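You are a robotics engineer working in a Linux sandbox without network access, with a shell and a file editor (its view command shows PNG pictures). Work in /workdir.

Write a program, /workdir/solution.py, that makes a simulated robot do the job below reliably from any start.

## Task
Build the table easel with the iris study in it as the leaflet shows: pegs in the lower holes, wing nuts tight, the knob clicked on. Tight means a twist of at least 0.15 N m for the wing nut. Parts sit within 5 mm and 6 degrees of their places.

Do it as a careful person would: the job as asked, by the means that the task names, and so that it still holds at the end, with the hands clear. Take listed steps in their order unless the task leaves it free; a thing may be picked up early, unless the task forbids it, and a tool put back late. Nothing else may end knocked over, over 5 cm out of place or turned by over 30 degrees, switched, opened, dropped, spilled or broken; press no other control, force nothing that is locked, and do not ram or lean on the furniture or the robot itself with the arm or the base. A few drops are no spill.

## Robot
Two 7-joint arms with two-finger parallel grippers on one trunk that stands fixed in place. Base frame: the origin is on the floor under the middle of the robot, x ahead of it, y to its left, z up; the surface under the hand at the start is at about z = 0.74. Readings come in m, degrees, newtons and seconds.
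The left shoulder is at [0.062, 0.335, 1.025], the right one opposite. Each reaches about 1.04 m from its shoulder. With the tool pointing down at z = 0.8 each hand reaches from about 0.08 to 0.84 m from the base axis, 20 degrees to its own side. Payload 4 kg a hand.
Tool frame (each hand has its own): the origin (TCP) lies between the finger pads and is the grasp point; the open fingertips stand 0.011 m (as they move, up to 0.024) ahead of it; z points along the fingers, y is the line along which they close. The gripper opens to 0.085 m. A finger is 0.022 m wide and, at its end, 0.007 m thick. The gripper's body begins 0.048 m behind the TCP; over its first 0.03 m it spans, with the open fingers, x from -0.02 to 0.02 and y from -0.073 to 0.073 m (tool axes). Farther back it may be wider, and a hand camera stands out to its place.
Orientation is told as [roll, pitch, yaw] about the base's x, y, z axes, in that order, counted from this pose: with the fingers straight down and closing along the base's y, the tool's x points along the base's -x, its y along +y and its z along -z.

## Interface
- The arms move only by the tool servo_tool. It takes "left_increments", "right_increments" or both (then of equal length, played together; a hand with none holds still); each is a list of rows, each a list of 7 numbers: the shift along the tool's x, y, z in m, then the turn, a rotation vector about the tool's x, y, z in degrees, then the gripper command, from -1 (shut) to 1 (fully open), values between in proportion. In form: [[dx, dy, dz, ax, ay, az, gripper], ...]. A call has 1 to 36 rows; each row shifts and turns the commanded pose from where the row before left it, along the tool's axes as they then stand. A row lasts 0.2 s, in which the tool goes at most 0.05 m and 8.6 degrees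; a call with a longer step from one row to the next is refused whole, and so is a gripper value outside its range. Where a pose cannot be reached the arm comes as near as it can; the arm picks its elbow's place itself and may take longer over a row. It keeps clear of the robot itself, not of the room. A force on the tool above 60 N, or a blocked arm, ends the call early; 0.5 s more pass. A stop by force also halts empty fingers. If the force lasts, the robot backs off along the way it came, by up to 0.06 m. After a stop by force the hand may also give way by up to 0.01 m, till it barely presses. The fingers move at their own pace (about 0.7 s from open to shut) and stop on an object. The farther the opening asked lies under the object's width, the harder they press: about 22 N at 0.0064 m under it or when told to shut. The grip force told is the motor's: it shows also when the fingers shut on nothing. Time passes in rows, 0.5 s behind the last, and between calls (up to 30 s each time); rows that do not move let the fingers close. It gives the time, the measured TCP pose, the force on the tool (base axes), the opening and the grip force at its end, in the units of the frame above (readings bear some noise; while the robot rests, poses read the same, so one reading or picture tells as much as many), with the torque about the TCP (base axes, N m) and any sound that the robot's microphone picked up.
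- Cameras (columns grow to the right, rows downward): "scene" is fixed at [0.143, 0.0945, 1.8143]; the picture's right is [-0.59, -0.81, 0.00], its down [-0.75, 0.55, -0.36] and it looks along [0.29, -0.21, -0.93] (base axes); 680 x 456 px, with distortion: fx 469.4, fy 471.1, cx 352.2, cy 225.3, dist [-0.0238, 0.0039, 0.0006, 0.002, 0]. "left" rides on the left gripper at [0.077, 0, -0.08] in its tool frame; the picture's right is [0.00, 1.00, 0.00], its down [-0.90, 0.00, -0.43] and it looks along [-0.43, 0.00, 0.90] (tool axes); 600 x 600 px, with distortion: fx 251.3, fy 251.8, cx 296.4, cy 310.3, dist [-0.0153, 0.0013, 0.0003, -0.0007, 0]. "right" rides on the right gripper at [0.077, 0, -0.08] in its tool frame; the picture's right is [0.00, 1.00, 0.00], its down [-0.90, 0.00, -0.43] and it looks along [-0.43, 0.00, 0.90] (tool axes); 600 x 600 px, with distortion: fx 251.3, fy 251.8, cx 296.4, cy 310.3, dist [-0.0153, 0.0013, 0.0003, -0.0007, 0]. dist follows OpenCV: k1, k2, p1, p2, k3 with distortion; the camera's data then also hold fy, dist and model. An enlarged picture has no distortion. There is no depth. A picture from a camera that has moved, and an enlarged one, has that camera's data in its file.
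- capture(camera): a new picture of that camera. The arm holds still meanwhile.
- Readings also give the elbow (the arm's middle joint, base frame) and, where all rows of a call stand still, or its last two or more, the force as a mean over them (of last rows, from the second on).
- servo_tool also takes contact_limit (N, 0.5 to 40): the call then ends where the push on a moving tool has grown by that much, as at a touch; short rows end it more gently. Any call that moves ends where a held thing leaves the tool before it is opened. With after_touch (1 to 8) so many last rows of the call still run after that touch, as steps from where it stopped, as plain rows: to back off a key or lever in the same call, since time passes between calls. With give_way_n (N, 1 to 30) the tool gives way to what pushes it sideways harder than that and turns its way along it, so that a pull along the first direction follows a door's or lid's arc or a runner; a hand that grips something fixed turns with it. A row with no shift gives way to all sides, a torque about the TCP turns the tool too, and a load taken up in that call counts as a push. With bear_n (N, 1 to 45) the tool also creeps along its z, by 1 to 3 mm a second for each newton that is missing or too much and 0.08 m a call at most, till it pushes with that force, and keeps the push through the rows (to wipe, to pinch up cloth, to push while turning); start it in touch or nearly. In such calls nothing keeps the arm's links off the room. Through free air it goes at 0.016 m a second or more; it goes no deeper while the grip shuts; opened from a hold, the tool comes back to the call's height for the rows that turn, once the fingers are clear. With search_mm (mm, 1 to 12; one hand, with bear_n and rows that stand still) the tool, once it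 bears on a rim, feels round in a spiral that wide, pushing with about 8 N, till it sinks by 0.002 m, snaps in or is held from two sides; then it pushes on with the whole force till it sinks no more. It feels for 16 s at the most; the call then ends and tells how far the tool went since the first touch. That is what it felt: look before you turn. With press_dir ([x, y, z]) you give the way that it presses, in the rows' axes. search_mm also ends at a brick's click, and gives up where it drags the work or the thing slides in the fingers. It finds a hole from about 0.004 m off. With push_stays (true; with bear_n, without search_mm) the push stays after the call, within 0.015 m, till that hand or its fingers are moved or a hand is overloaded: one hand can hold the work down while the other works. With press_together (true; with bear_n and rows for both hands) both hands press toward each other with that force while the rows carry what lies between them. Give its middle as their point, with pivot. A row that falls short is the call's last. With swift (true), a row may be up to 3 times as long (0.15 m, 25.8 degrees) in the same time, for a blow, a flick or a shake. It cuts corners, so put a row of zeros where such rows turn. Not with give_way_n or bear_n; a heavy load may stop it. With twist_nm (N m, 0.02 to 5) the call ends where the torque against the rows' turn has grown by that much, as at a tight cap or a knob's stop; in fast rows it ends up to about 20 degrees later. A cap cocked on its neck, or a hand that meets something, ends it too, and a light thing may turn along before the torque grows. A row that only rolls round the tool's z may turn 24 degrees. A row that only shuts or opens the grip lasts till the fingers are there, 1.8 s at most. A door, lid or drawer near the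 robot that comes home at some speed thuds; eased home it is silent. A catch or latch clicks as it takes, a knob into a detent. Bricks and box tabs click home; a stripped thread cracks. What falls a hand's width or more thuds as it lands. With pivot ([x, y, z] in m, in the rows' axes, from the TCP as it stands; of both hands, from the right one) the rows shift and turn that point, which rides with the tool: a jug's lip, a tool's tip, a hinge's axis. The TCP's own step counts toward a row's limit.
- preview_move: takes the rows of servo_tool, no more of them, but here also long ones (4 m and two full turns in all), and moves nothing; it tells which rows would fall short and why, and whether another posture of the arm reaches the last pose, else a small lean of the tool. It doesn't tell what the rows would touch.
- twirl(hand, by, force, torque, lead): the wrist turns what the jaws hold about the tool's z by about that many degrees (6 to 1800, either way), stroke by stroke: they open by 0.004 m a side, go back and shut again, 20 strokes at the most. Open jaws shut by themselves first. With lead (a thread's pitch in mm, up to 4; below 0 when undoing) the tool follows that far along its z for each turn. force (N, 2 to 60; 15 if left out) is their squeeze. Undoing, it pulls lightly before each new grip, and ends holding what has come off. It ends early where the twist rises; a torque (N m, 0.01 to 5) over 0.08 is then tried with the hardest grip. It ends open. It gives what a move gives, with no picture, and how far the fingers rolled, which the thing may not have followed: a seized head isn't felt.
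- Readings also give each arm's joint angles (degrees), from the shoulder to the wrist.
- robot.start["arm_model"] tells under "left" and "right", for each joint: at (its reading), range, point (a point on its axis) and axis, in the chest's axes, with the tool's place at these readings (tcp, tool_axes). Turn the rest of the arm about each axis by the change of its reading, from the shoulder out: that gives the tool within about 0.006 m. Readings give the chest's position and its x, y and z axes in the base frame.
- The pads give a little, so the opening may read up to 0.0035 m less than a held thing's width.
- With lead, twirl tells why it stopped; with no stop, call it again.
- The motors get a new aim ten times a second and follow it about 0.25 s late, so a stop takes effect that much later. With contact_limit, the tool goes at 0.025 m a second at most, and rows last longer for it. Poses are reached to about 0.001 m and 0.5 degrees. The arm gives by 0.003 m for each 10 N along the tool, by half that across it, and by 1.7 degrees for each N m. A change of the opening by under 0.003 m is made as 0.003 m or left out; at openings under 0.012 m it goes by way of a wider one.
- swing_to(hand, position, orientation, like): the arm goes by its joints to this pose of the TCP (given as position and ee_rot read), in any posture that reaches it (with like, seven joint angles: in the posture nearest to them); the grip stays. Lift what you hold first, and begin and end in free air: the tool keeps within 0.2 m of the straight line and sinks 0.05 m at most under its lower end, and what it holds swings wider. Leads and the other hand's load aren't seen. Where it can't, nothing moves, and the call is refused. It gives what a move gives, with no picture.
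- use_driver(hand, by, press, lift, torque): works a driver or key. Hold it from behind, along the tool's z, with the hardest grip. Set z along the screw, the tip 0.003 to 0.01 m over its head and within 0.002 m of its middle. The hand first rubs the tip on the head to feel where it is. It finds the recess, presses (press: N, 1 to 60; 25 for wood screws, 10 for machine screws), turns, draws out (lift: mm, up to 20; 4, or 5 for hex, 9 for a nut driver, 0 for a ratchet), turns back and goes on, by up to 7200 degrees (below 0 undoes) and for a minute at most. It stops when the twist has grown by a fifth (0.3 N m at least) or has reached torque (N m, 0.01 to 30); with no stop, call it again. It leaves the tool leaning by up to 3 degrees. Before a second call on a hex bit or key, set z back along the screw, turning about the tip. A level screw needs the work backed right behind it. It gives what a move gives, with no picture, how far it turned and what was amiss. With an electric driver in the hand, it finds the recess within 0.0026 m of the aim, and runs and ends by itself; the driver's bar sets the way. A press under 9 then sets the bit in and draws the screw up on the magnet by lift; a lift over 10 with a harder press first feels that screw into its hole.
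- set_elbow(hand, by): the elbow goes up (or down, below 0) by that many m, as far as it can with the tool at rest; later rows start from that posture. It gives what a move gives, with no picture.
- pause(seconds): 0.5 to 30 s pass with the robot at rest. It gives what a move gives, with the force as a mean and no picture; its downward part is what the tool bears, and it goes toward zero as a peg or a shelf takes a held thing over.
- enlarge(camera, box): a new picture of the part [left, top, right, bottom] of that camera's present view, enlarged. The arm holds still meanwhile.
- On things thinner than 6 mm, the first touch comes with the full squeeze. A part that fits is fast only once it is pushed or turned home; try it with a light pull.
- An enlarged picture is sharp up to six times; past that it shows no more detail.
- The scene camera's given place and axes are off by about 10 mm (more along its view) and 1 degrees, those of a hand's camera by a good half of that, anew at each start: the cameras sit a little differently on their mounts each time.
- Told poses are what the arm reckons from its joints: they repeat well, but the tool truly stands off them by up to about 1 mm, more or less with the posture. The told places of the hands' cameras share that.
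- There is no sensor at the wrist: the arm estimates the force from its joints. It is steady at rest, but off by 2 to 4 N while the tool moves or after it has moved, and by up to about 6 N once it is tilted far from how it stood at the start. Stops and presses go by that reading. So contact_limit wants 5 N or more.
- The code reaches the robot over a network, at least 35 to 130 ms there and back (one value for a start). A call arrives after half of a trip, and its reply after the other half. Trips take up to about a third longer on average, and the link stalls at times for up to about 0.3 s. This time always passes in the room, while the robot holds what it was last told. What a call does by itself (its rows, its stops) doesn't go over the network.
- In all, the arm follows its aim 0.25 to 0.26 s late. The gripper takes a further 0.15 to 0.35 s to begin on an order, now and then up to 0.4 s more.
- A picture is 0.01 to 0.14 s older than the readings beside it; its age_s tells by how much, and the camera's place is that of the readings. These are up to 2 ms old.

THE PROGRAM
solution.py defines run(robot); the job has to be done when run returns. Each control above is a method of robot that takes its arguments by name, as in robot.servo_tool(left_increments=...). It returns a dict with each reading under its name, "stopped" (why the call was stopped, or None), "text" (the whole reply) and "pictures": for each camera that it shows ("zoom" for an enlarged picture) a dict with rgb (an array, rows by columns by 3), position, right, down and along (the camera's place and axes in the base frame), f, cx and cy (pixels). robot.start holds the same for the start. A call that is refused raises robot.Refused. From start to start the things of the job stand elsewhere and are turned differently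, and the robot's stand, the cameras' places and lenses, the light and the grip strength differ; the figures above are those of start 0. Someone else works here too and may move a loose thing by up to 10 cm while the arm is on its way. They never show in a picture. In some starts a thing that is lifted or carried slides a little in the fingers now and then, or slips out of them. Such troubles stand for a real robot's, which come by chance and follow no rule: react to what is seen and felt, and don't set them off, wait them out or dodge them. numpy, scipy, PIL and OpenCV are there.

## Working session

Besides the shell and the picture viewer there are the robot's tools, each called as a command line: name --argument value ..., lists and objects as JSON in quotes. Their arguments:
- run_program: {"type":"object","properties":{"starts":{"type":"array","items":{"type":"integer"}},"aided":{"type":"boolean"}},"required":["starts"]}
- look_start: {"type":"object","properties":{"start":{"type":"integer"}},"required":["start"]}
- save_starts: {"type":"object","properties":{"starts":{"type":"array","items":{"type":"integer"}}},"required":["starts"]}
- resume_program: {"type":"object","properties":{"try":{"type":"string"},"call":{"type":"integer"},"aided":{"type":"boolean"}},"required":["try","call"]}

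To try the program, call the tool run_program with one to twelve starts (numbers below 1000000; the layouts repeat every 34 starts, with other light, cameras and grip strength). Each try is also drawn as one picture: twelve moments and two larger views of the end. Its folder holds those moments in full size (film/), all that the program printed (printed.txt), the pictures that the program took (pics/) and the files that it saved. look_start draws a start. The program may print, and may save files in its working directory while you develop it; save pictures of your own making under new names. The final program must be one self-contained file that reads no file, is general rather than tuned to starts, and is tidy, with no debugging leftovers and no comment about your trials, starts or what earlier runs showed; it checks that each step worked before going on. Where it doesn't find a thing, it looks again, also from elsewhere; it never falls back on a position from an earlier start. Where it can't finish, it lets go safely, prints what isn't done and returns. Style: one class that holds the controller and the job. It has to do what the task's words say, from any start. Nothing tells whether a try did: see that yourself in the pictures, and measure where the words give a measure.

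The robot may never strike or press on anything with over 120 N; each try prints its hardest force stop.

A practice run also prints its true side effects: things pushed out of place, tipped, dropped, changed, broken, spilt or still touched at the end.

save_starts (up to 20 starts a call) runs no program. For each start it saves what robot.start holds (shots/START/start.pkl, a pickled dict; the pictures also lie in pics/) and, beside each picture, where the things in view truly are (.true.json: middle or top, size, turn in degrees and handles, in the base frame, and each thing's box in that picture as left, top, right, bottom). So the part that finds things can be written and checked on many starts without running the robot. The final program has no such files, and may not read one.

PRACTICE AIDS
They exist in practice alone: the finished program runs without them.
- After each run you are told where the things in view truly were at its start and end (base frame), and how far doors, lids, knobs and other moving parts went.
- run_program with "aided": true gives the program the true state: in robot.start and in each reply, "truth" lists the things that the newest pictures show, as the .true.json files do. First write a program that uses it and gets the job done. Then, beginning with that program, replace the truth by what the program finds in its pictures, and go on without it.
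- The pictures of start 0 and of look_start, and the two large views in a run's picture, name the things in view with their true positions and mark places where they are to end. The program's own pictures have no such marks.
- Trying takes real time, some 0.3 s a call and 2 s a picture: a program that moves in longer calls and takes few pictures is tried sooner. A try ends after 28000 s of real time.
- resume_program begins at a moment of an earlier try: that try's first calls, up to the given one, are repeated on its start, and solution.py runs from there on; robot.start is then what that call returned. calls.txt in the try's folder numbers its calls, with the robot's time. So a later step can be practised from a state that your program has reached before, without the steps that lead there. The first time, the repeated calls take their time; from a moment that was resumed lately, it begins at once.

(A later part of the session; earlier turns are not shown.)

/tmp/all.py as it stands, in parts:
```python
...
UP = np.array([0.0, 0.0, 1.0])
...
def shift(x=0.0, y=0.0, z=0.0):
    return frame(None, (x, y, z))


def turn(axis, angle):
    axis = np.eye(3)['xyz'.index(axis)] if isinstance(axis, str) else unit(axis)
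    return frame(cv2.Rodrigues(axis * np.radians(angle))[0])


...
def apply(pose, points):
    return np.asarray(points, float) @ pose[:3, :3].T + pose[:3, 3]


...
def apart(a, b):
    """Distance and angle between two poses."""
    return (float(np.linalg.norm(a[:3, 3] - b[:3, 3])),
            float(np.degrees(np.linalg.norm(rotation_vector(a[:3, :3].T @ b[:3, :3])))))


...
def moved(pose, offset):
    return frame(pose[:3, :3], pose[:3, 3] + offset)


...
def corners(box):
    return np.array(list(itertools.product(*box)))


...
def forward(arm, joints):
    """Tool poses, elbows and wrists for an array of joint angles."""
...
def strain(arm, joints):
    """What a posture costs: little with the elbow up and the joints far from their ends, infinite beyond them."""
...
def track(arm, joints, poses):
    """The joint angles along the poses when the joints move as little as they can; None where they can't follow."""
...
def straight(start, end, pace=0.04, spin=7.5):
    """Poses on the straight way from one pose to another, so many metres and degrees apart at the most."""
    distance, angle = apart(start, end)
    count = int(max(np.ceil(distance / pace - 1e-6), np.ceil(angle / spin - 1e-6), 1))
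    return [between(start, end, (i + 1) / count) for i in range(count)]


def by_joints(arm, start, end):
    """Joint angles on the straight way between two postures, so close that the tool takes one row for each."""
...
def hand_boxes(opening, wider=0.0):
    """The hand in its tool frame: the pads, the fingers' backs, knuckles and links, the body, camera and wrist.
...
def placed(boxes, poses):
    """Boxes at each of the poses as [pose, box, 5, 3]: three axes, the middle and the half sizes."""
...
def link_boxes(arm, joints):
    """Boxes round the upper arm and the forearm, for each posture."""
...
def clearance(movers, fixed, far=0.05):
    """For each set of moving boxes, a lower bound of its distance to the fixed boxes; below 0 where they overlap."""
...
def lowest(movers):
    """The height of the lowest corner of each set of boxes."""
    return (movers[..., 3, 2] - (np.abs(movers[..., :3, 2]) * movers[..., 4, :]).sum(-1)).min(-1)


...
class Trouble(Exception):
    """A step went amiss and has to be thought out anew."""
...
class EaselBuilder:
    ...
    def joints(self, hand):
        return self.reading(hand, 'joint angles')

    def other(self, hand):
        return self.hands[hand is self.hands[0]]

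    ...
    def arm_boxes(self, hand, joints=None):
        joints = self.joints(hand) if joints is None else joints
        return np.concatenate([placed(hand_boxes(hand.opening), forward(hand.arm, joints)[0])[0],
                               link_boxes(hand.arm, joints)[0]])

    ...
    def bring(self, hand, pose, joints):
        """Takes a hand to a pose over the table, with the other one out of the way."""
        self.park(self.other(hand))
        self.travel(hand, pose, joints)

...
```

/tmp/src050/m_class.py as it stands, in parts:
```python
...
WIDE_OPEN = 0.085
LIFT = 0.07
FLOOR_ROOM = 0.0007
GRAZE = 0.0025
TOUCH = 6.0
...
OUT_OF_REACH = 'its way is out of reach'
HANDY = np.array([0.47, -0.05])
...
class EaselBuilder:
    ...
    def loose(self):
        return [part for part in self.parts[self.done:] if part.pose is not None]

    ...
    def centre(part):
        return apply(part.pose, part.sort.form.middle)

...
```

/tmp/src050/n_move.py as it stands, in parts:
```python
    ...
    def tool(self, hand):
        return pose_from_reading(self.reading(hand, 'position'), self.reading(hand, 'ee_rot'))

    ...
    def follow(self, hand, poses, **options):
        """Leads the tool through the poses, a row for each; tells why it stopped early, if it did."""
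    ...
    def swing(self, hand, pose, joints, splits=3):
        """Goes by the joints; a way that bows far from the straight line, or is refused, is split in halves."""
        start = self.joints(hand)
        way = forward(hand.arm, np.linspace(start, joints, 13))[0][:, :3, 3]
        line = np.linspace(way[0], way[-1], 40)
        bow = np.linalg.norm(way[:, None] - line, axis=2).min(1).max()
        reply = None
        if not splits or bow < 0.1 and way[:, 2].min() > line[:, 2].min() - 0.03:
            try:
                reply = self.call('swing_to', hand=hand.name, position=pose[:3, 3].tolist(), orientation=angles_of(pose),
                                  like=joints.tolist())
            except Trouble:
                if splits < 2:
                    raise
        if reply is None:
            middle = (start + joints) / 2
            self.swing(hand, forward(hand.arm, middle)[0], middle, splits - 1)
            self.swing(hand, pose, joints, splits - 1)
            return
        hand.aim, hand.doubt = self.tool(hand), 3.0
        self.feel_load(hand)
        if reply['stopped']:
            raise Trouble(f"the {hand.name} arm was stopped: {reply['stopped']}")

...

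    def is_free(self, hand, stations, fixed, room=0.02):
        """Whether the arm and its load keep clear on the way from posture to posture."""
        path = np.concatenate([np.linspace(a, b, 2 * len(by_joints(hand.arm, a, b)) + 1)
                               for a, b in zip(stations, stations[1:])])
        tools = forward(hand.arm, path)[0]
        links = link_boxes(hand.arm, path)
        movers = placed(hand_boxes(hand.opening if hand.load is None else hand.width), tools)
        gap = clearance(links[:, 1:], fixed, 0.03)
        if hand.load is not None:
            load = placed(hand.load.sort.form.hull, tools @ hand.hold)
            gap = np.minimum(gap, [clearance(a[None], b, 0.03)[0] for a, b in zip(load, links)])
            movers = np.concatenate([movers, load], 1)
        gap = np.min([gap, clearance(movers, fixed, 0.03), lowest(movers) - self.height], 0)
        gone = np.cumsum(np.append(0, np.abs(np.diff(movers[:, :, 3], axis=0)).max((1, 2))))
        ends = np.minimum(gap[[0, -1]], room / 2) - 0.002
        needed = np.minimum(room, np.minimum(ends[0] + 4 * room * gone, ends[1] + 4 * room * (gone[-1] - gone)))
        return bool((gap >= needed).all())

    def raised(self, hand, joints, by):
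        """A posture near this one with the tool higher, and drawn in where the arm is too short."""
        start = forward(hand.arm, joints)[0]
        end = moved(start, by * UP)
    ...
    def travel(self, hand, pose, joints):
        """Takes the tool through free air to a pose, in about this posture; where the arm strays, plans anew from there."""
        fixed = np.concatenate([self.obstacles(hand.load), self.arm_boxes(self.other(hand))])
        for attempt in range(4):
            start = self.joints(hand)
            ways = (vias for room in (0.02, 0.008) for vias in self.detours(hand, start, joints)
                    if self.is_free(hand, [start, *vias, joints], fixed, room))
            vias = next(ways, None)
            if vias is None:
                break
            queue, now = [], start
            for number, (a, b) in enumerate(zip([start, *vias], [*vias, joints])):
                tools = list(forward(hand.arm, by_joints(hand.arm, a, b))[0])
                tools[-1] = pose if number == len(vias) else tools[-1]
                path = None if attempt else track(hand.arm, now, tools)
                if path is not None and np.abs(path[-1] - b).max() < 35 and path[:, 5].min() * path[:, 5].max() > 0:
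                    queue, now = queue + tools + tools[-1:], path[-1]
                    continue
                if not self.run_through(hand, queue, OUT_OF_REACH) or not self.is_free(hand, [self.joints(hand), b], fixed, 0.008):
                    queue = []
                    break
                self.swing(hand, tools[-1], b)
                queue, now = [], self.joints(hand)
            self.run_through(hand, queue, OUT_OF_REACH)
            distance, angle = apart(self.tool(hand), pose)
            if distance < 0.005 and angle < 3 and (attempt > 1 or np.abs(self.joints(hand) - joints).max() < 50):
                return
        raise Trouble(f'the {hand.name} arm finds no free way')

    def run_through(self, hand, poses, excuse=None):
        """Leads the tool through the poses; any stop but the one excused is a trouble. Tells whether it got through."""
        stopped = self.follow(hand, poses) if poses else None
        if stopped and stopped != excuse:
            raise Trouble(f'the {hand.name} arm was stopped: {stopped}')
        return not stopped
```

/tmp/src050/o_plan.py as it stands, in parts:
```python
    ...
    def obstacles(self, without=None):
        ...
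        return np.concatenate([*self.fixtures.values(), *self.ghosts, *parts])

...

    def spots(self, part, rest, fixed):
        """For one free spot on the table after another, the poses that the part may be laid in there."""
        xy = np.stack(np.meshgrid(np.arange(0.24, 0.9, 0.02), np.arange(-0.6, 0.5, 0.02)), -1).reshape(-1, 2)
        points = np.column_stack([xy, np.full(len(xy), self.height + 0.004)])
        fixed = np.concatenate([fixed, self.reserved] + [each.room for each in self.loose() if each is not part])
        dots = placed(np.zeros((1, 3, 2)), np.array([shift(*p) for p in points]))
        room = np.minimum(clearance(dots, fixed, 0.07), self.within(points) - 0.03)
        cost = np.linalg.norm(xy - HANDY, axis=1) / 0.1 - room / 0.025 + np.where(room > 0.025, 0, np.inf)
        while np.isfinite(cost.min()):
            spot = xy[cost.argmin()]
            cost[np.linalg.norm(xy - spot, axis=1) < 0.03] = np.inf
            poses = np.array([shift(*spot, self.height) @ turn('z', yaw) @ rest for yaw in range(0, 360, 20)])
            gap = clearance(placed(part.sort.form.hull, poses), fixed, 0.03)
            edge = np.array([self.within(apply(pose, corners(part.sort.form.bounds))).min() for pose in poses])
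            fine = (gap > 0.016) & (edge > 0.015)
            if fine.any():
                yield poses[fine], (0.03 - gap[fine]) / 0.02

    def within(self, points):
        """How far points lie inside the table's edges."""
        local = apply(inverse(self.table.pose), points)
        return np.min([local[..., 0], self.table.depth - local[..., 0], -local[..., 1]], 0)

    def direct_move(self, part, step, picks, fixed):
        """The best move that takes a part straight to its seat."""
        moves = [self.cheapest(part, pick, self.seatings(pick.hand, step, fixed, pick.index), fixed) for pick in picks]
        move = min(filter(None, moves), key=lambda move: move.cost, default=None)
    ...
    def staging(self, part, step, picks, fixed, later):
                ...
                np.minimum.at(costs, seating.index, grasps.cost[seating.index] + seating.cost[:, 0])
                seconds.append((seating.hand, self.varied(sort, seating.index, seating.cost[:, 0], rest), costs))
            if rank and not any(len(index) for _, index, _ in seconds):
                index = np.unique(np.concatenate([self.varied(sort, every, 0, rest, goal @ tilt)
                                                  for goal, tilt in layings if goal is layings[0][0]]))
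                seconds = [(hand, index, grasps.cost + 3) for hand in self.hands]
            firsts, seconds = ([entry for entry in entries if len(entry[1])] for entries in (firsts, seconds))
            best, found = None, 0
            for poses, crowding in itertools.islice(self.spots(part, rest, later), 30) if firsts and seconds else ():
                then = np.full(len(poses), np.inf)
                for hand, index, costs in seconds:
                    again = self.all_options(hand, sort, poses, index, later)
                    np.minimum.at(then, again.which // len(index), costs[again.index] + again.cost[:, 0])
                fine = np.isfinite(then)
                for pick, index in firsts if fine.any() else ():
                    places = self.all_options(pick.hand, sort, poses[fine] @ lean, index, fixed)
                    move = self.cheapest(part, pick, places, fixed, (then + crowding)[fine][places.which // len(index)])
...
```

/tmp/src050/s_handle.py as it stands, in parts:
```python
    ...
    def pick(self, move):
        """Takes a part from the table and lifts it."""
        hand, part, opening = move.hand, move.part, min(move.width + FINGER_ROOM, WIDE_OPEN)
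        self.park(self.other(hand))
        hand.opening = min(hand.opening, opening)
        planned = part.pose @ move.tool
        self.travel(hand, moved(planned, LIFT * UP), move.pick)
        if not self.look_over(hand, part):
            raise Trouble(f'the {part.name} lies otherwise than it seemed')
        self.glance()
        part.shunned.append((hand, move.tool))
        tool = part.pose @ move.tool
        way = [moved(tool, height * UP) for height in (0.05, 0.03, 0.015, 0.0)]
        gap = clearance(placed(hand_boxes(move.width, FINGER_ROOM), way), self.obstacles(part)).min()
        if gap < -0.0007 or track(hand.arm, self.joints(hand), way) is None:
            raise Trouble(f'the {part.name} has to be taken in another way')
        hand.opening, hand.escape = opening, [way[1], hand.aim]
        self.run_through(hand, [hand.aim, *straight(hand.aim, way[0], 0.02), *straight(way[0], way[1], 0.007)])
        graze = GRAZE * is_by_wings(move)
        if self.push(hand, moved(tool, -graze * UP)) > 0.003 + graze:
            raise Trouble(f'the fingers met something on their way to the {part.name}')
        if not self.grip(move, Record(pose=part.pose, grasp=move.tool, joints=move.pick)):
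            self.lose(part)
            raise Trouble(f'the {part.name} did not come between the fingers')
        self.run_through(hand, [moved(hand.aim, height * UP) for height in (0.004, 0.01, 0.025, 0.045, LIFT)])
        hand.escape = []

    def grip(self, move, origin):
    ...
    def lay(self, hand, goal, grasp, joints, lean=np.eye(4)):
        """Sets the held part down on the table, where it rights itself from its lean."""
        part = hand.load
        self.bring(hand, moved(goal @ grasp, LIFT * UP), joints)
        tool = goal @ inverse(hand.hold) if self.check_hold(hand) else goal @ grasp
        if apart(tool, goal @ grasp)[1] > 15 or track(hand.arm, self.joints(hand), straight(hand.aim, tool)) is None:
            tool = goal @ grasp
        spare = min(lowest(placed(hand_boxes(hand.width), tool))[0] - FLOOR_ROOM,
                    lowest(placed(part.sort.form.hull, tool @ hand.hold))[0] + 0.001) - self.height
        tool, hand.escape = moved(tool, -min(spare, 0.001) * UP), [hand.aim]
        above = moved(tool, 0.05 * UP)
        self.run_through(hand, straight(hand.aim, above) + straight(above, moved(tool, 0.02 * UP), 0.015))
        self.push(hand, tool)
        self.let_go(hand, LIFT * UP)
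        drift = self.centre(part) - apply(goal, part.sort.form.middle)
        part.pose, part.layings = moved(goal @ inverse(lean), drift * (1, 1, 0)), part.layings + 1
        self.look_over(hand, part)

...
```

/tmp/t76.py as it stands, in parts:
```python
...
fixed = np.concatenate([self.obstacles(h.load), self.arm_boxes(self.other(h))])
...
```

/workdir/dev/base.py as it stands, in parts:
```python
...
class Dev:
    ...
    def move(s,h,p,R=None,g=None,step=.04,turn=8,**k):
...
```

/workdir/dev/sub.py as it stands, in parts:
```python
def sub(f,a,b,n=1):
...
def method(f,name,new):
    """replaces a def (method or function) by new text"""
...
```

```bash
cd /workdir; export OMP_NUM_THREADS=1; cat > /tmp/e1.py <<'EOF'
exec(open('/workdir/dev/sub.py').read())
method('src/n_move.py','is_free','''
    def is_free(self, hand, stations, fixed, room=0.02):
        """Whether the arm and its load keep clear from posture to posture; what is near at an end is left by and by."""
        path = np.concatenate([np.linspace(a, b, 2 * len(by_joints(hand.arm, a, b)) + 1)
                               for a, b in zip(stations, stations[1:])])
        tools = forward(hand.arm, path)[0]
        links, gaps = link_boxes(hand.arm, path), []
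        movers = placed(hand_boxes(hand.opening if hand.load is None else hand.width), tools)
        if hand.load is not None:
            load = placed(hand.load.sort.form.hull, tools @ hand.hold)
            gaps.append([clearance(a[None], b, 0.03)[0] for a, b in zip(load, links)])
            movers = np.concatenate([movers, load], 1)
        for boxes in (links[:, 1:], movers):
            near = np.minimum(clearance(fixed[:, None], boxes[0]), clearance(fixed[:, None], boxes[-1])) < room / 2
            gaps += [clearance(boxes, group, 0.03) for group in (fixed[~near], *fixed[near, None])]
        gaps = np.array([*gaps, lowest(movers) - self.height])
        gone = np.cumsum(np.append(0, np.abs(np.diff(movers[:, :, 3], axis=0)).max((1, 2))))
        ends = np.minimum(gaps[:, [0, -1]], room / 2) - 0.002
        needed = np.minimum(ends[:, :1] + 4 * room * gone, ends[:, 1:] + 4 * room * (gone[-1] - gone))
        return bool((gaps >= np.minimum(needed, room)).all())
''')
method('src/n_move.py','run_through','''
    def run_through(self, hand, poses, excuse=None):
        """Leads the tool through the poses; any stop but the one excused is a trouble. Tells whether it got through."""
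        way = [hand.aim, *poses]
        stopped = self.follow(hand, poses) if poses else None
        if stopped and stopped != excuse:
            raise self.mishap(hand, way, stopped)
        return not stopped

    def mishap(self, hand, way, stopped):
        """The trouble of an arm that was stopped on its way: it is to draw back, and the easel is to be looked at."""
        distances = [sum(np.multiply(apart(self.tool(hand), pose), (1, 0.003))) for pose in way]
        behind = [pose for pose, distance in zip(way[:np.argmin(distances)], distances) if distance > 0.04]
        hand.escape = hand.escape or [way[0], *behind][-1:]
        self.unsure = self.unsure or self.done and self.parts[0]
        return Trouble(f'the {hand.name} arm was stopped: {stopped}')
''')
sub('src/n_move.py','''        way = forward(hand.arm, np.linspace(start, joints, 13))[0][:, :3, 3]
        line = np.linspace(way[0], way[-1], 40)
''','''        tools = forward(hand.arm, np.linspace(start, joints, 13))[0]
        way = tools[:, :3, 3]
        line = np.linspace(way[0], way[-1], 40)
''')
sub('src/n_move.py','''            raise Trouble(f"the {hand.name} arm was stopped: {reply['stopped']}")''','''            raise self.mishap(hand, tools, reply['stopped'])''')
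EOF
python3 /tmp/e1.py; python3 /tmp/t76.py
```

```text
[ 30.464   67.2382   0.      32.0707  14.5782  76.0803 106.3236] 1.8960555707972198 right
0.02 5 [array([ 71.,   8.,  23., 122.,  56.,  13., 110.])]
0.008 5 [array([ 71.,   8.,  23., 122.,  56.,  13., 110.])]
False
[ 0.03   0.006 -0.006 -0.013 -0.022 -0.025 -0.015 -0.019 -0.01  -0.013 -0.024 -0.021 -0.012 -0.012 -0.004  0.008  0.012  0.01   0.008  0.005  0.003  0.015
  0.022  0.03   0.03 ]
[-0.044 -0.032 -0.019 -0.005  0.008  0.021  0.03   0.03   0.03   0.03   0.03   0.03   0.03   0.03   0.03   0.03   0.03   0.03   0.03   0.03   0.03   0.03
  0.03   0.03   0.03 ]
[0.03 0.03 0.03 0.03 0.03 0.03 0.03 0.03 0.03 0.03 0.03 0.03 0.03 0.03 0.03 0.03 0.03 0.03 0.03 0.03 0.03 0.03 0.03 0.03 0.03]
robot [-0.044 -0.032 -0.019 -0.005  0.008] [0.03 0.03 0.03 0.03 0.03]
leaflet [0.03 0.03 0.03 0.03 0.03] [0.03 0.03 0.03 0.03 0.03]
wall [0.03 0.03 0.03 0.03 0.03] [0.03 0.03 0.03 0.03 0.03]
rack [0.03 0.03 0.03 0.03 0.03] [0.03 0.03 0.03 0.03 0.03]
```

```bash
cd /workdir; for d in runs/04[6-9]_start* runs/050_start*; do awk -v d=$d '/PLAN [0-9]+ nut .* stage/ {p=$0; n=0} {n++} /slipped|tipped/ {if (p!="" && n<14) {print d; print "   " substr(p,1,190); print "   " substr(prev,1,150); print "   " $0}; p=""} {prev=$0}' $d/printed.txt; done; grep -c "PLAN [0-9]* nut .* stage" runs/050_start*/printed.txt; grep -h "PLAN [0-9]* nut .* stage" runs/050_start*/printed.txt | cut -c1-200 | head -40
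```

```text
runs/046_start26
   [278 #170] PLAN 6 nut right stage 4.25 w 34 (0.738,-0.068,0.766) tilt 15 dir 56 camup 0.3 | (0.441,-0.043,0.766) tilt 15 dir 110 camup 0.3 cpu 0.84
   [302 #180]   LOSE nut feel_load
   With 6 parts in place: the nut slipped out of the fingers.
runs/048_start68
   [779 #447] PLAN 11 nut left stage 1.13 w 34 (0.336,0.037,0.764) tilt 0 dir -149 camup 0.0 | (0.346,0.043,0.764) tilt 58 dir -150 camup 0.8 cpu 0.08
   [782 #450]   verify scene (nut 0.00), (mast 0.00), study 0.91, clamp 0.97, knob 0.97
   With 11 parts in place: the nut has tipped in the fingers.
runs/048_start68
   [849 #491] PLAN 11 nut right stage 4.06 w 34 (0.294,0.038,0.766) tilt 30 dir -14 camup 0.5 | (0.346,0.043,0.768) tilt 28 dir -150 camup -0.5 cpu 0.08
   [877 #502]     call servo_tool ['advance', 'pick', 'run_through'] F [ 0.6  0.1 -3.1] stopped in row 4 (right hand): the held thing left the tool; the 
   With 11 parts in place: the nut has tipped in the fingers.
runs/048_start68
   [917 #528] PLAN 11 nut left stage 1.11 w 34 (0.337,0.036,0.764) tilt 0 dir -155 camup 0.0 | (0.346,0.043,0.764) tilt 58 dir -150 camup 0.8 cpu 0.08
   [931 #537]   LOSE nut feel_load
   With 11 parts in place: the nut slipped out of the fingers.
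runs/048_start72
   [791 #466] PLAN 11 nut left stage 2.05 w 34 (0.426,-0.001,0.764) tilt 0 dir -1 camup 0.0 | (0.422,0.006,0.764) tilt 58 dir -110 camup 0.8 cpu 0.09
   [810 #476]   hold True 208 0.74 slid [ 0.06 -0.13 -0.13] [-0.    0.17  0.9 ] true [-0.91 -1.37  0.36]
   With 11 parts in place: the nut has tipped in the fingers.
runs/050_start77
   [586 #341] PLAN 9 nut right stage 7.34 w 9 (0.655,-0.042,0.771) tilt 30 dir 129 camup 0.5 | (0.666,-0.102,0.771) tilt 30 dir 120 camup 0.5 cpu 0.62
   [609 #353]   LOSE nut feel_load
   With 9 parts in place: the nut slipped out of the fingers.
runs/050_start77
   [943 #508] PLAN 11 nut right stage 2.31 w 34 (0.664,-0.102,0.764) tilt 0 dir -14 camup 0.0 | (0.660,-0.107,0.764) tilt 58 dir 90 camup 0.8 cpu 0.08
   [962 #517]   LOSE nut feel_load
   With 11 parts in place: the nut slipped out of the fingers.
runs/050_start77
   [982 #533] PLAN 11 nut right stage 1.02 w 34 (0.701,-0.095,0.764) tilt 0 dir -9 camup 0.0 | (0.660,-0.107,0.764) tilt 58 dir 90 camup 0.8 cpu 0.09
   [995 #543]   LOSE nut feel_load
   With 11 parts in place: the nut slipped out of the fingers.
runs/050_start83
   [817 #491] PLAN 11 nut right stage 5.29 w 34 (0.637,-0.117,0.764) tilt 0 dir -0 camup -0.0 | (0.513,-0.081,0.764) tilt 58 dir 10 camup 0.8 cpu 0.09
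   [856 #508]   LOSE nut feel_load
   With 11 parts in place: the nut slipped out of the fingers.
runs/050_start85
   [804 #504] PLAN 10 nut left stage 1.99 w 34 (0.291,-0.254,0.764) tilt 0 dir 122 camup 0.0 | (0.466,0.043,0.764) tilt 58 dir -150 camup 0.8 cpu 0.74
   [832 #518]   LOSE nut feel_load
   With 10 parts in place: the nut slipped out of the fingers.
runs/050_start85
   [856 #530] PLAN 10 nut left stage 2.16 w 34 (0.350,0.105,0.764) tilt 0 dir 178 camup -0.0 | (0.386,0.043,0.764) tilt 58 dir -150 camup 0.8 cpu 0.14
   [900 #554]   LOSE nut feel_load
   With 10 parts in place: the nut slipped out of the fingers.
runs/050_start85
   [994 #602] PLAN 10 nut right stage 4.57 w 34 (0.477,0.054,0.764) tilt 0 dir -121 camup -0.0 | (0.456,0.045,0.764) tilt 58 dir -50 camup 0.8 cpu 0.75
   [1012 #612]   LOSE nut feel_load
   With 10 parts in place: the nut slipped out of the fingers.
runs/050_start76/printed.txt:0
runs/050_start77/printed.txt:7
runs/050_start78/printed.txt:3
runs/050_start79/printed.txt:1
runs/050_start80/printed.txt:2
runs/050_start81/printed.txt:3
runs/050_start82/printed.txt:4
runs/050_start83/printed.txt:3
runs/050_start84/printed.txt:2
runs/050_start85/printed.txt:4
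runs/050_start86/printed.txt:2
runs/050_start87/printed.txt:3
[586 #341] PLAN 9 nut right stage 7.34 w 9 (0.655,-0.042,0.771) tilt 30 dir 129 camup 0.5 | (0.666,-0.102,0.771) tilt 30 dir 120 camup 0.5 cpu 0.62
[656 #385] PLAN 10 nut right stage 3.02 w 34 (0.390,0.068,0.764) tilt 0 dir -166 camup -0.0 | (0.438,0.074,0.764) tilt 58 dir 70 camup 0.8 cpu 0.49
[907 #490] PLAN 11 nut right stage 5.7 w 34 (0.654,-0.106,0.766) tilt 30 dir 33 camup 0.5 | (0.657,-0.096,0.768) tilt 1 dir -50 camup -0.0 cpu 0.51
[943 #508] PLAN 11 nut right stage 2.31 w 34 (0.664,-0.102,0.764) tilt 0 dir -14 camup 0.0 | (0.660,-0.107,0.764) tilt 58 dir 90 camup 0.8 cpu 0.08
[962 #518] PLAN 11 nut right stage 5.13 w 34 (0.716,-0.020,0.766) tilt 15 dir 66 camup 0.3 | (0.700,-0.104,0.768) tilt 46 dir 90 camup 0.7 cpu 0.11
[982 #533] PLAN 11 nut right stage 1.02 w 34 (0.701,-0.095,0.764) tilt 0 dir -9 camup 0.0 | (0.660,-0.107,0.764) tilt 58 dir 90 camup 0.8 cpu 0.09
[995 #544] PLAN 11 nut right stage 4.66 w 34 (0.726,-0.131,0.764) tilt 0 dir 8 camup 0.0 | (0.680,-0.067,0.764) tilt 58 dir 90 camup 0.8 cpu 0.09
[485 #320] PLAN 10 nut right stage 4.87 w 34 (0.272,0.046,0.764) tilt 0 dir 65 camup -0.0 | (0.440,-0.047,0.764) tilt 58 dir 90 camup 0.8 cpu 0.72
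[722 #432] PLAN 11 nut left stage 5.71 w 34 (0.773,0.032,0.766) tilt 15 dir -65 camup 0.3 | (0.462,0.034,0.766) tilt 15 dir -70 camup 0.3 cpu 0.64
[757 #450] PLAN 11 nut left stage 1.57 w 34 (0.460,0.034,0.764) tilt 0 dir -77 camup 0.0 | (0.462,0.046,0.764) tilt 58 dir -110 camup 0.8 cpu 0.08
[109 #45] PLAN 0 nut right stage 3.49 w 34 (0.558,-0.070,0.764) tilt 0 dir 168 camup 0.0 | (0.384,0.075,0.764) tilt 58 dir 130 camup 0.8 cpu 0.13
[522 #349] PLAN 10 nut left stage 2.66 w 34 (0.347,0.101,0.764) tilt 0 dir -81 camup 0.0 | (0.462,0.046,0.764) tilt 58 dir -110 camup 0.8 cpu 0.68
[741 #459] PLAN 11 nut right stage 4.03 w 34 (0.653,-0.218,0.764) tilt 0 dir 132 camup 0.0 | (0.514,0.097,0.764) tilt 58 dir 30 camup 0.8 cpu 0.6
[458 #296] PLAN 10 nut right stage 1.17 w 34 (0.696,-0.315,0.764) tilt 0 dir -102 camup -0.0 | (0.442,-0.066,0.764) tilt 58 dir 110 camup 0.8 cpu 0.13
[682 #404] PLAN 11 nut left stage 4.83 w 34 (0.756,0.038,0.766) tilt 15 dir -35 camup 0.3 | (0.436,-0.065,0.766) tilt 15 dir -130 camup 0.3 cpu 0.64
[723 #424] PLAN 11 nut right stage 1.67 w 34 (0.435,-0.062,0.764) tilt 0 dir -133 camup 0.0 | (0.442,-0.066,0.764) tilt 58 dir 110 camup 0.8 cpu 0.11
[588 #417] PLAN 10 nut right stage 5.27 w 34 (0.729,-0.021,0.766) tilt 15 dir 42 camup 0.3 | (0.421,0.037,0.766) tilt 15 dir 110 camup 0.3 cpu 0.85
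[612 #432] PLAN 10 nut left stage 1.67 w 34 (0.420,0.035,0.764) tilt 0 dir -53 camup 0.0 | (0.424,0.005,0.764) tilt 58 dir -130 camup 0.8 cpu 0.23
[844 #535] PLAN 11 nut right stage 5.75 w 34 (0.812,-0.034,0.766) tilt 30 dir 47 camup 0.5 | (0.420,0.041,0.766) tilt 30 dir 110 camup 0.5 cpu 0.55
[876 #552] PLAN 11 nut right stage 1.58 w 34 (0.422,0.045,0.764) tilt 0 dir 130 camup 0.0 | (0.422,-0.006,0.764) tilt 58 dir 110 camup 0.8 cpu 0.09
[86 #33] PLAN 1 nut left stage 2.49 w 34 (0.493,0.073,0.764) tilt 0 dir -156 camup 0.0 | (0.440,0.007,0.764) tilt 58 dir -90 camup 0.8 cpu 0.27
[778 #471] PLAN 11 nut left stage 4.59 w 34 (0.755,0.054,0.766) tilt 15 dir 19 camup 0.3 | (0.637,-0.119,0.766) tilt 15 dir -10 camup 0.3 cpu 0.68
[817 #491] PLAN 11 nut right stage 5.29 w 34 (0.637,-0.117,0.764) tilt 0 dir -0 camup -0.0 | (0.513,-0.081,0.764) tilt 58 dir 10 camup 0.8 cpu 0.09
[81 #33] PLAN 0 nut left stage 3.98 w 34 (0.541,-0.081,0.766) tilt 30 dir -124 camup 0.5 | (0.396,0.035,0.768) tilt 28 dir 50 camup -0.5 cpu 0.31
[993 #609] PLAN 11 nut right stage 3.77 w 34 (0.713,-0.156,0.764) tilt 0 dir -26 camup -0.0 | (0.398,0.034,0.764) tilt 58 dir 70 camup 0.8 cpu 0.57
[804 #504] PLAN 10 nut left stage 1.99 w 34 (0.291,-0.254,0.764) tilt 0 dir 122 camup 0.0 | (0.466,0.043,0.764) tilt 58 dir -150 camup 0.8 cpu 0.74
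[856 #530] PLAN 10 nut left stage 2.16 w 34 (0.350,0.105,0.764) tilt 0 dir 178 camup -0.0 | (0.386,0.043,0.764) tilt 58 dir -150 camup 0.8 cpu 0.14
[994 #602] PLAN 10 nut right stage 4.57 w 34 (0.477,0.054,0.764) tilt 0 dir -121 camup -0.0 | (0.456,0.045,0.764) tilt 58 dir -50 camup 0.8 cpu 0.75
[1142 #692] PLAN 10 nut left stage 2.97 w 34 (0.430,0.032,0.764) tilt 0 dir 170 camup -0.0 | (0.466,0.043,0.764) tilt 58 dir -150 camup 0.8 cpu 0.08
[82 #33] PLAN 1 nut right stage 3.08 w 34 (0.601,-0.062,0.764) tilt 0 dir -129 camup 0.0 | (0.593,-0.119,0.764) tilt 58 dir -10 camup 0.8 cpu 0.19
[726 #410] PLAN 11 nut right stage 2.04 w 34 (0.383,0.066,0.764) tilt 0 dir -84 camup -0.0 | (0.673,-0.081,0.764) tilt 58 dir 10 camup 0.8 cpu 0.55
[523 #348] PLAN 10 nut right stage 3.68 w 34 (0.417,-0.098,0.764) tilt 0 dir 179 camup -0.0 | (0.496,-0.035,0.764) tilt 58 dir -50 camup 0.8 cpu 0.68
[738 #450] PLAN 11 nut right stage 4.69 w 34 (0.820,-0.228,0.766) tilt 15 dir -28 camup 0.3 | (0.577,0.022,0.766) tilt 15 dir -30 camup 0.3 cpu 0.63
[768 #466] PLAN 11 nut left stage 4.27 w 34 (0.576,0.020,0.764) tilt 0 dir 62 camup 0.0 | (0.524,-0.015,0.764) tilt 58 dir -130 camup 0.8 cpu 0.08
```

```bash
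cd /workdir; export OMP_NUM_THREADS=1; cat > /tmp/e2.py <<'EOF'
exec(open('/workdir/dev/sub.py').read())
method('src/o_plan.py','spots','''
    def spots(self, part, rest, fixed):
        """For one free spot on the table after another, the poses that the part may be laid in there, with their costs.

        A small part, which would bounce if it fell, is best kept near where it is and well inside the table's edges.
        """
        xy = np.stack(np.meshgrid(np.arange(0.24, 0.9, 0.02), np.arange(-0.6, 0.5, 0.02)), -1).reshape(-1, 2)
        points = np.column_stack([xy, np.full(len(xy), self.height + 0.004)])
        fixed = np.concatenate([fixed, self.reserved] + [each.room for each in self.loose() if each is not part])
        dots = placed(np.zeros((1, 3, 2)), np.array([shift(*p) for p in points]))
        room = np.minimum(clearance(dots, fixed, 0.07), self.within(points) - 0.03)
        cost, risk = np.linalg.norm(xy - HANDY, axis=1) / 0.1, np.zeros(len(xy))
        if part.sort.small:
            carried = np.linalg.norm(xy - self.centre(part)[:2], axis=1)
            cost, risk = np.minimum(cost, carried / 0.04), carried / 0.25 + np.maximum(0.13 - self.within(points), 0) / 0.05
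        cost += risk - room / 0.025 + np.where(room > 0.025, 0, np.inf)
        while np.isfinite(cost.min()):
            best = cost.argmin()
            cost[np.linalg.norm(xy - xy[best], axis=1) < 0.03] = np.inf
            poses = np.array([shift(*xy[best], self.height) @ turn('z', yaw) @ rest for yaw in range(0, 360, 20)])
            gap = clearance(placed(part.sort.form.hull, poses), fixed, 0.03)
            edge = np.array([self.within(apply(pose, corners(part.sort.form.bounds))).min() for pose in poses])
            fine = (gap > 0.016) & (edge > 0.015)
            if fine.any():
                yield poses[fine], (0.03 - gap[fine]) / 0.02 + risk[best]
''')
sub('src/o_plan.py','self.spots(part, rest, later), 30)','self.spots(part, rest, later), 36)')
sub('src/s_handle.py','''        self.run_through(hand, [moved(hand.aim, height * UP) for height in (0.004, 0.01, 0.025, 0.045, LIFT)])
        hand.escape = []
''','''        way = [moved(hand.aim, height * UP) for height in (0.004, 0.01, LOW_LIFT, 0.045, LIFT)]
        onward = self.low_way(move, way[2]) if part.sort.small and not move.step else []
        self.run_through(hand, way[:3] if onward else way)
        hand.escape = []
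        self.run_through(hand, onward, OUT_OF_REACH)

    def low_way(self, move, start):
        """The poses that take the held part low over the table to its spot, if that way is free."""
        hand, end = move.hand, move.goal @ move.tool
        way = straight(start, moved(end, LOW_LIFT * UP), 0.02)
        path = track(hand.arm, self.joints(hand), [start, *way, end, moved(end, LIFT * UP)])
        if path is None or strain(hand.arm, path).max() > strain(hand.arm, np.array([move.pick, move.place])).max() + 3:
            return []
        fixed = np.concatenate([self.obstacles(move.part), self.arm_boxes(self.other(hand))])
        return way if self.is_free(hand, path[:-2], fixed, 0.008) else []
''')
sub('src/s_handle.py','''        self.bring(hand, moved(goal @ grasp, LIFT * UP), joints)
        tool = goal''','''        distance, angle = apart(hand.aim, moved(goal @ grasp, LOW_LIFT * UP))
        if distance > 0.005 or angle > 3:
            self.bring(hand, moved(goal @ grasp, LIFT * UP), joints)
        tool = goal''')
sub('src/s_handle.py','''        above = moved(tool, 0.05 * UP)
        self.run_through(hand, straight(hand.aim, above) + straight(above, moved(tool, 0.02 * UP), 0.015))
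''','''        above = moved(tool, np.clip(hand.aim[2, 3] - tool[2, 3], 0.02, 0.05) * UP)
        self.run_through(hand, straight(hand.aim, above) + straight(above, moved(tool, 0.02 * UP), 0.015))
''')
sub('src/m_class.py','LIFT = 0.07\n','LIFT = 0.07\nLOW_LIFT = 0.022\n')
EOF
python3 /tmp/e2.py; cat dev/oracle.py; cat dev/aid.py
```

```text
exec(open('/workdir/dev/load.py').read())
import traceback
class Kin(FakeRobot):
    def __init__(s,n):
        super().__init__(n); s.r={k:v for k,v in s.start.items() if k!='pictures'}; s.r['text']=''; s.r['stopped']=None
        s.arm={h:make_arm(s.start['arm_model'][h],np.array(s.start['chest position'])) for h in('left','right')}
        s.T={h:pose_from_reading(s.r[h+'_position'],s.r[h+'_ee_rot']) for h in s.arm}; s.width=0; s.rolled=0; s.t=0; s.swings=0; s.short=0; s.calls=0
    def out(s,h):
        s.r[h+'_position']=s.T[h][:3,3].tolist(); s.r[h+'_ee_rot']=angles_of(s.T[h]); s.r['time']=s.t; s.calls+=1; return dict(s.r)
    def servo_tool(s,**a):
        h='left' if 'left_increments' in a else 'right'; rows=a[h+'_increments']; P=[]; assert 0<len(rows)<=36
        for r in rows:
            assert np.linalg.norm(r[:3])<=.05 and np.linalg.norm(r[3:6])<=(24 if not any(r[:5]) else 8.6) and abs(r[6])<=1,r
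            s.T[h]=s.T[h]@nudge([*r[:3],*np.radians(r[3:6])]); P.append(s.T[h]); s.t+=max(.2,np.linalg.norm(r[:3])/.025*('contact_limit' in a))
        s.t+=.7
        if not any(any(r[:5]) for r in rows): p=[np.array(s.r[h+'_joint angles'])+np.eye(7)[6]*s.arm[h].signs[6]*sum(r[5] for r in rows)]
        else: p=track(s.arm[h],np.array(s.r[h+'_joint angles']),P)
        if p is None:
            s.short+=1; print('      !! short',h,tdesc(P[-1]),np.round(s.r[h+'_joint angles']),[f.name for f in traceback.extract_stack()[-7:-3]])
            Q=postures(s.arm[h],P[-1][None])[0]; c=np.abs(np.nan_to_num(Q,nan=999)-s.r[h+'_joint angles']).max(1); q=Q[c.argmin()] if c.min()<500 else np.array(s.r[h+'_joint angles'])
        else: q=p[-1]
        s.r[h+'_joint angles']=q.tolist(); o=(rows[-1][6]+1)/2*.085
        s.r[h+'_opening']=max(o,s.width if h==s.wh else 0) if o or h==s.wh else s.r[h+'_opening']
        if abs(o-.017)<1e-6 and rows[0][5]>0: s.rolled+=sum(r[5] for r in rows)
        s.r[h+'_gripper_force']=max(0,(s.rolled-2000)/10)
        s.r['text']='heard: snap' if o==0 and not s.width else ''
        return s.out(h)
    wh=None
    def swing_to(s,hand,position,orientation,like):
        s.T[hand]=pose_from_reading(position,orientation); s.r[hand+'_joint angles']=like; s.t+=5; s.swings+=1; return s.out(hand)
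class Oracle(EaselBuilder):
    verbose=True
    def survey(s):
        T=true_parts(s.n)
        s.fixtures['unseen'] = placed(block((250, 1500), 3000, (0, 940))[None], np.eye(4))[0]
        for h in s.hands: h.rest=s.resting_place(h)
        s.scene.blockers=[(CHEST[None],np.eye(4),0.)]+[b for h in s.hands for b in as_blockers(s.arm_boxes(h),-.008)]
        ok=s.read_room(s.scene)
        for h in s.hands: s.park(h)
        del s.fixtures['unseen']
        for p in s.parts:
            i=next((i for i,t in enumerate(T) if t.name==p.name),None)
            if i is None: print('NO TRUTH',p.name); raise SystemExit
            p.pose=T.pop(i).pose; p.last=None
        s.fixtures['rack']=placed(RACK[None],s.parts[13].pose)[0]
    def picture(s,hand,points=None,margin=12): s.robot.t+=.2; return Record(tool=s.tool(hand) if hand else None,hand=hand)
    def look_over(s,h,p): return True
    def glance(s): pass
    def check_hold(s,h,around=None): return Record()
    def refit(s,*a): return Record(count=100,share=1)
    def measure(s,m,*a): s.meas+=1
    def is_seated(s,v): return True
    def see_from_above(s,h,p): return .202
    def review(s): s.unsure=None
    meas=0
    def pick(s,m):
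        s.log.append(f"{m.part.name}{'' if m.step else '>'}:{m.hand.name[0]}{m.cost:.1f}")
        if s.verbose: print(f'   t={s.robot.t:.0f}',m.part.name,m.hand.name,'seat' if m.step else 'stage',round(m.cost,2),tdesc(m.part.pose@m.tool),'|',tdesc(m.goal@m.tool),'cpu',round(time.time()-s.t0,1))
        s.robot.width=0; s.m=m; super().pick(m)
    def grip(s,m,o): s.m=m; return super().grip(m,o)
    def hand_over(s,m):
        m.giving.step=None; s.log.append(f'HAND{m.cost:.1f}'); super().hand_over(m)
        if s.verbose: print('   taker',tdesc(m.hand.aim),'lays',tdesc(m.goal@m.tool))
    def shove(s,m):
        s.log.append(f"{m.part.name}~:{m.hand.name[0]}{m.cost:.1f}")
        if s.verbose: print('   shove',m.part.name,m.hand.name,m.cost,tdesc(m.way[1]),tdesc(m.way[2]),'cpu',round(time.time()-s.t0,1))
        super().shove(m); m.part.pose=m.goal; m.part.last=None; s.ghosts=[]
    def set_jaws(s,h,o):
        if s.other(h).load is not None and o: return super().set_jaws(h,o)
        s.robot.wh=h.name; s.robot.width=s.m.width if sys._getframe(1).f_code.co_name=='grip' and o<s.m.width else 0
        super().set_jaws(h,o)
    def tighten(s,n): s.robot.rolled=0; super().tighten(n); s.robot.rolled=0
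    def peek(s,m):
        k=np.linalg.eigvalsh(s.insight(m,m.hand.aim)); n=s.meas; super().peek(m); s.log[-1]+='*'*(s.meas-n)
        if s.verbose: print('        insight',k.round(1).ravel(),'peeks',s.meas-n)
    def post_watch(s,m):
        dump_state(s,f'/tmp/mast{s.n}.pkl',m) if 0 else None
        t=time.time(); w=super().post_watch(m); p=apply(s.site,m.step.mates[0][1])
        if w: e=(w.aim@w.camera)[:3,3]-p; s.log.append(f'W{abs(unit(e)@m.hand.aim[:3,1]):.2f}/{np.linalg.norm(e):.2f}/{time.time()-t:.1f}s')
        else: s.log.append('NOWATCH')
        return w
    def peg_pusher(s,p,dip,ar):
        r=super().peg_pusher(p,dip,ar)
        if r and s.done>6: s.log.append(f'P{dip}')
        return r
    def disbelieve(s,p):
        if os.environ.get('DUMP'): dump_state(s,'/tmp/st.pkl')
        raise SystemExit(print('==',s.n,'NO WAY',p.name,s.centre(p),' '.join(s.log)))
    def rehearse(s,b):
        r=super().rehearse(b)
        if s.verbose: print('      site',s.site[:2,3],round(heading(s.site[:3,0])),round(r[0],1),'budget',round(b,1))
        return r
if __name__=='__main__':
    for n in map(int,sys.argv[1].split(',')):
        s=Oracle(Kin(n)); s.n=n; s.t0=time.time(); s.log=[]; s.verbose=len(sys.argv)>2
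        try: s.build(); s.finish()
        except SystemExit: continue
        print(f'== {n} site {s.site[:2,3].round(2)} {heading(s.site[:3,0]):.0f} t={s.robot.t:.0f} calls={s.robot.calls} swings={s.robot.swings} short={s.robot.short} cpu={time.time()-s.t0:.0f}',' '.join(s.log),flush=True)

# ---- dev aids
import json,pickle,time,os
TRUE_NAMES={'weighted easel sole':'sole','easel foot':'foot','easel upright':'upright','ledge peg':'peg','picture ledge':'ledge','top rail':'rail','easel mast':'mast','iris study':'study','picture clamp':'clamp','brush trough':'trough','wing nut':'nut','mast knob':'knob'}
def true_things(s):
    t={}
    for c in ('scene','left','right'):
        for k in json.load(open(f'/workdir/shots/{s}/pics/000_{c}.true.json'))['things']:
            t[(k['name'],tuple(k['centre']))]=k
    return list(t.values())
def true_pose(k):
    n=TRUE_NAMES[k['name']]; R=turn('z',k['yaw'])
    if k['tilt']>45: R=R@(turn('y',-90) if n=='mast' else turn('x',-90 if n=='upright' else 90))
    T=R.copy(); T[:3,3]=np.array(k['centre'])-R[:3,:3]@KINDS[n].form.middle
    T[2,3]+=.74+.006*(n=='study')-apply(T,corners(KINDS[n].form.bounds))[:,2].min()
    return n,T
def true_parts(s):
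    return [Record(name=n,sort=KINDS[n],pose=T,step=None) for n,T in map(true_pose,true_things(s))]
class FakeRobot:
    class Refused(Exception): pass
    def __init__(s,n): s.start=pickle.load(open(f'/workdir/shots/{n}/start.pkl','rb'))
def tdesc(T):
    return f"({T[0,3]:.3f},{T[1,3]:.3f},{T[2,3]:.3f}) tilt {np.degrees(np.arccos(np.clip(-T[2,2],-1,1))):.0f} dir {heading(T[:3,2]):.0f} camup {T[2,0]:.1f}"
def draw_fit(view,items,result=None,label=''):
    im=view.image[:,:,::-1].copy()
    for form,T,oth in items:
        s=edge_samples(view,form,T,oth,gap=5)
        if not len(s.uv): continue
        off,st=edge_matches(view,s,2); ok=((np.abs(off)<1.5)&(st>0)).any(1)
        for u,k in zip(s.uv,ok): cv2.circle(im,tuple(np.round(u*16).astype(int)),14,(0,255,0) if k else (255,0,255),-1,cv2.LINE_AA,4)
    cv2.putText(im,label,(4,im.shape[0]-6),0,.5,(0,255,255),1)
    return im
class _P(pickle.Pickler):
    def persistent_id(s,o):
        if type(o) is Record:
            for k,v in KINDS.items():
                if o is v: return ('kind',k)
                if o is v.form: return ('form',k)
            for i,v in enumerate(LEAFLET):
                if o is v: return ('step',i)
        if o is s.owner: return ('self',0)
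class _U(pickle.Unpickler):
    def persistent_load(s,p): return {'kind':lambda k:KINDS[k],'form':lambda k:KINDS[k].form,'step':lambda i:LEAFLET[i],'self':lambda _:s.owner}[p[0]](p[1])
def dump_state(owner,f,extra=None):
    d={k:v for k,v in vars(owner).items() if k not in('robot','reply')}; d['reply']={k:v for k,v in owner.reply.items() if k not in('pictures','truth')}
    for v in [d.get('scene')]+[h.lens for h in d['hands']]:
        if hasattr(v,'slopes'): del v.slopes
    with open(f,'wb') as o: p=_P(o); p.owner=owner; p.dump((d,extra))
def load_state(owner,f):
    with open(f,'rb') as o: u=_U(o); u.owner=owner; d,extra=u.load()
    vars(owner).update(d); return extra
```

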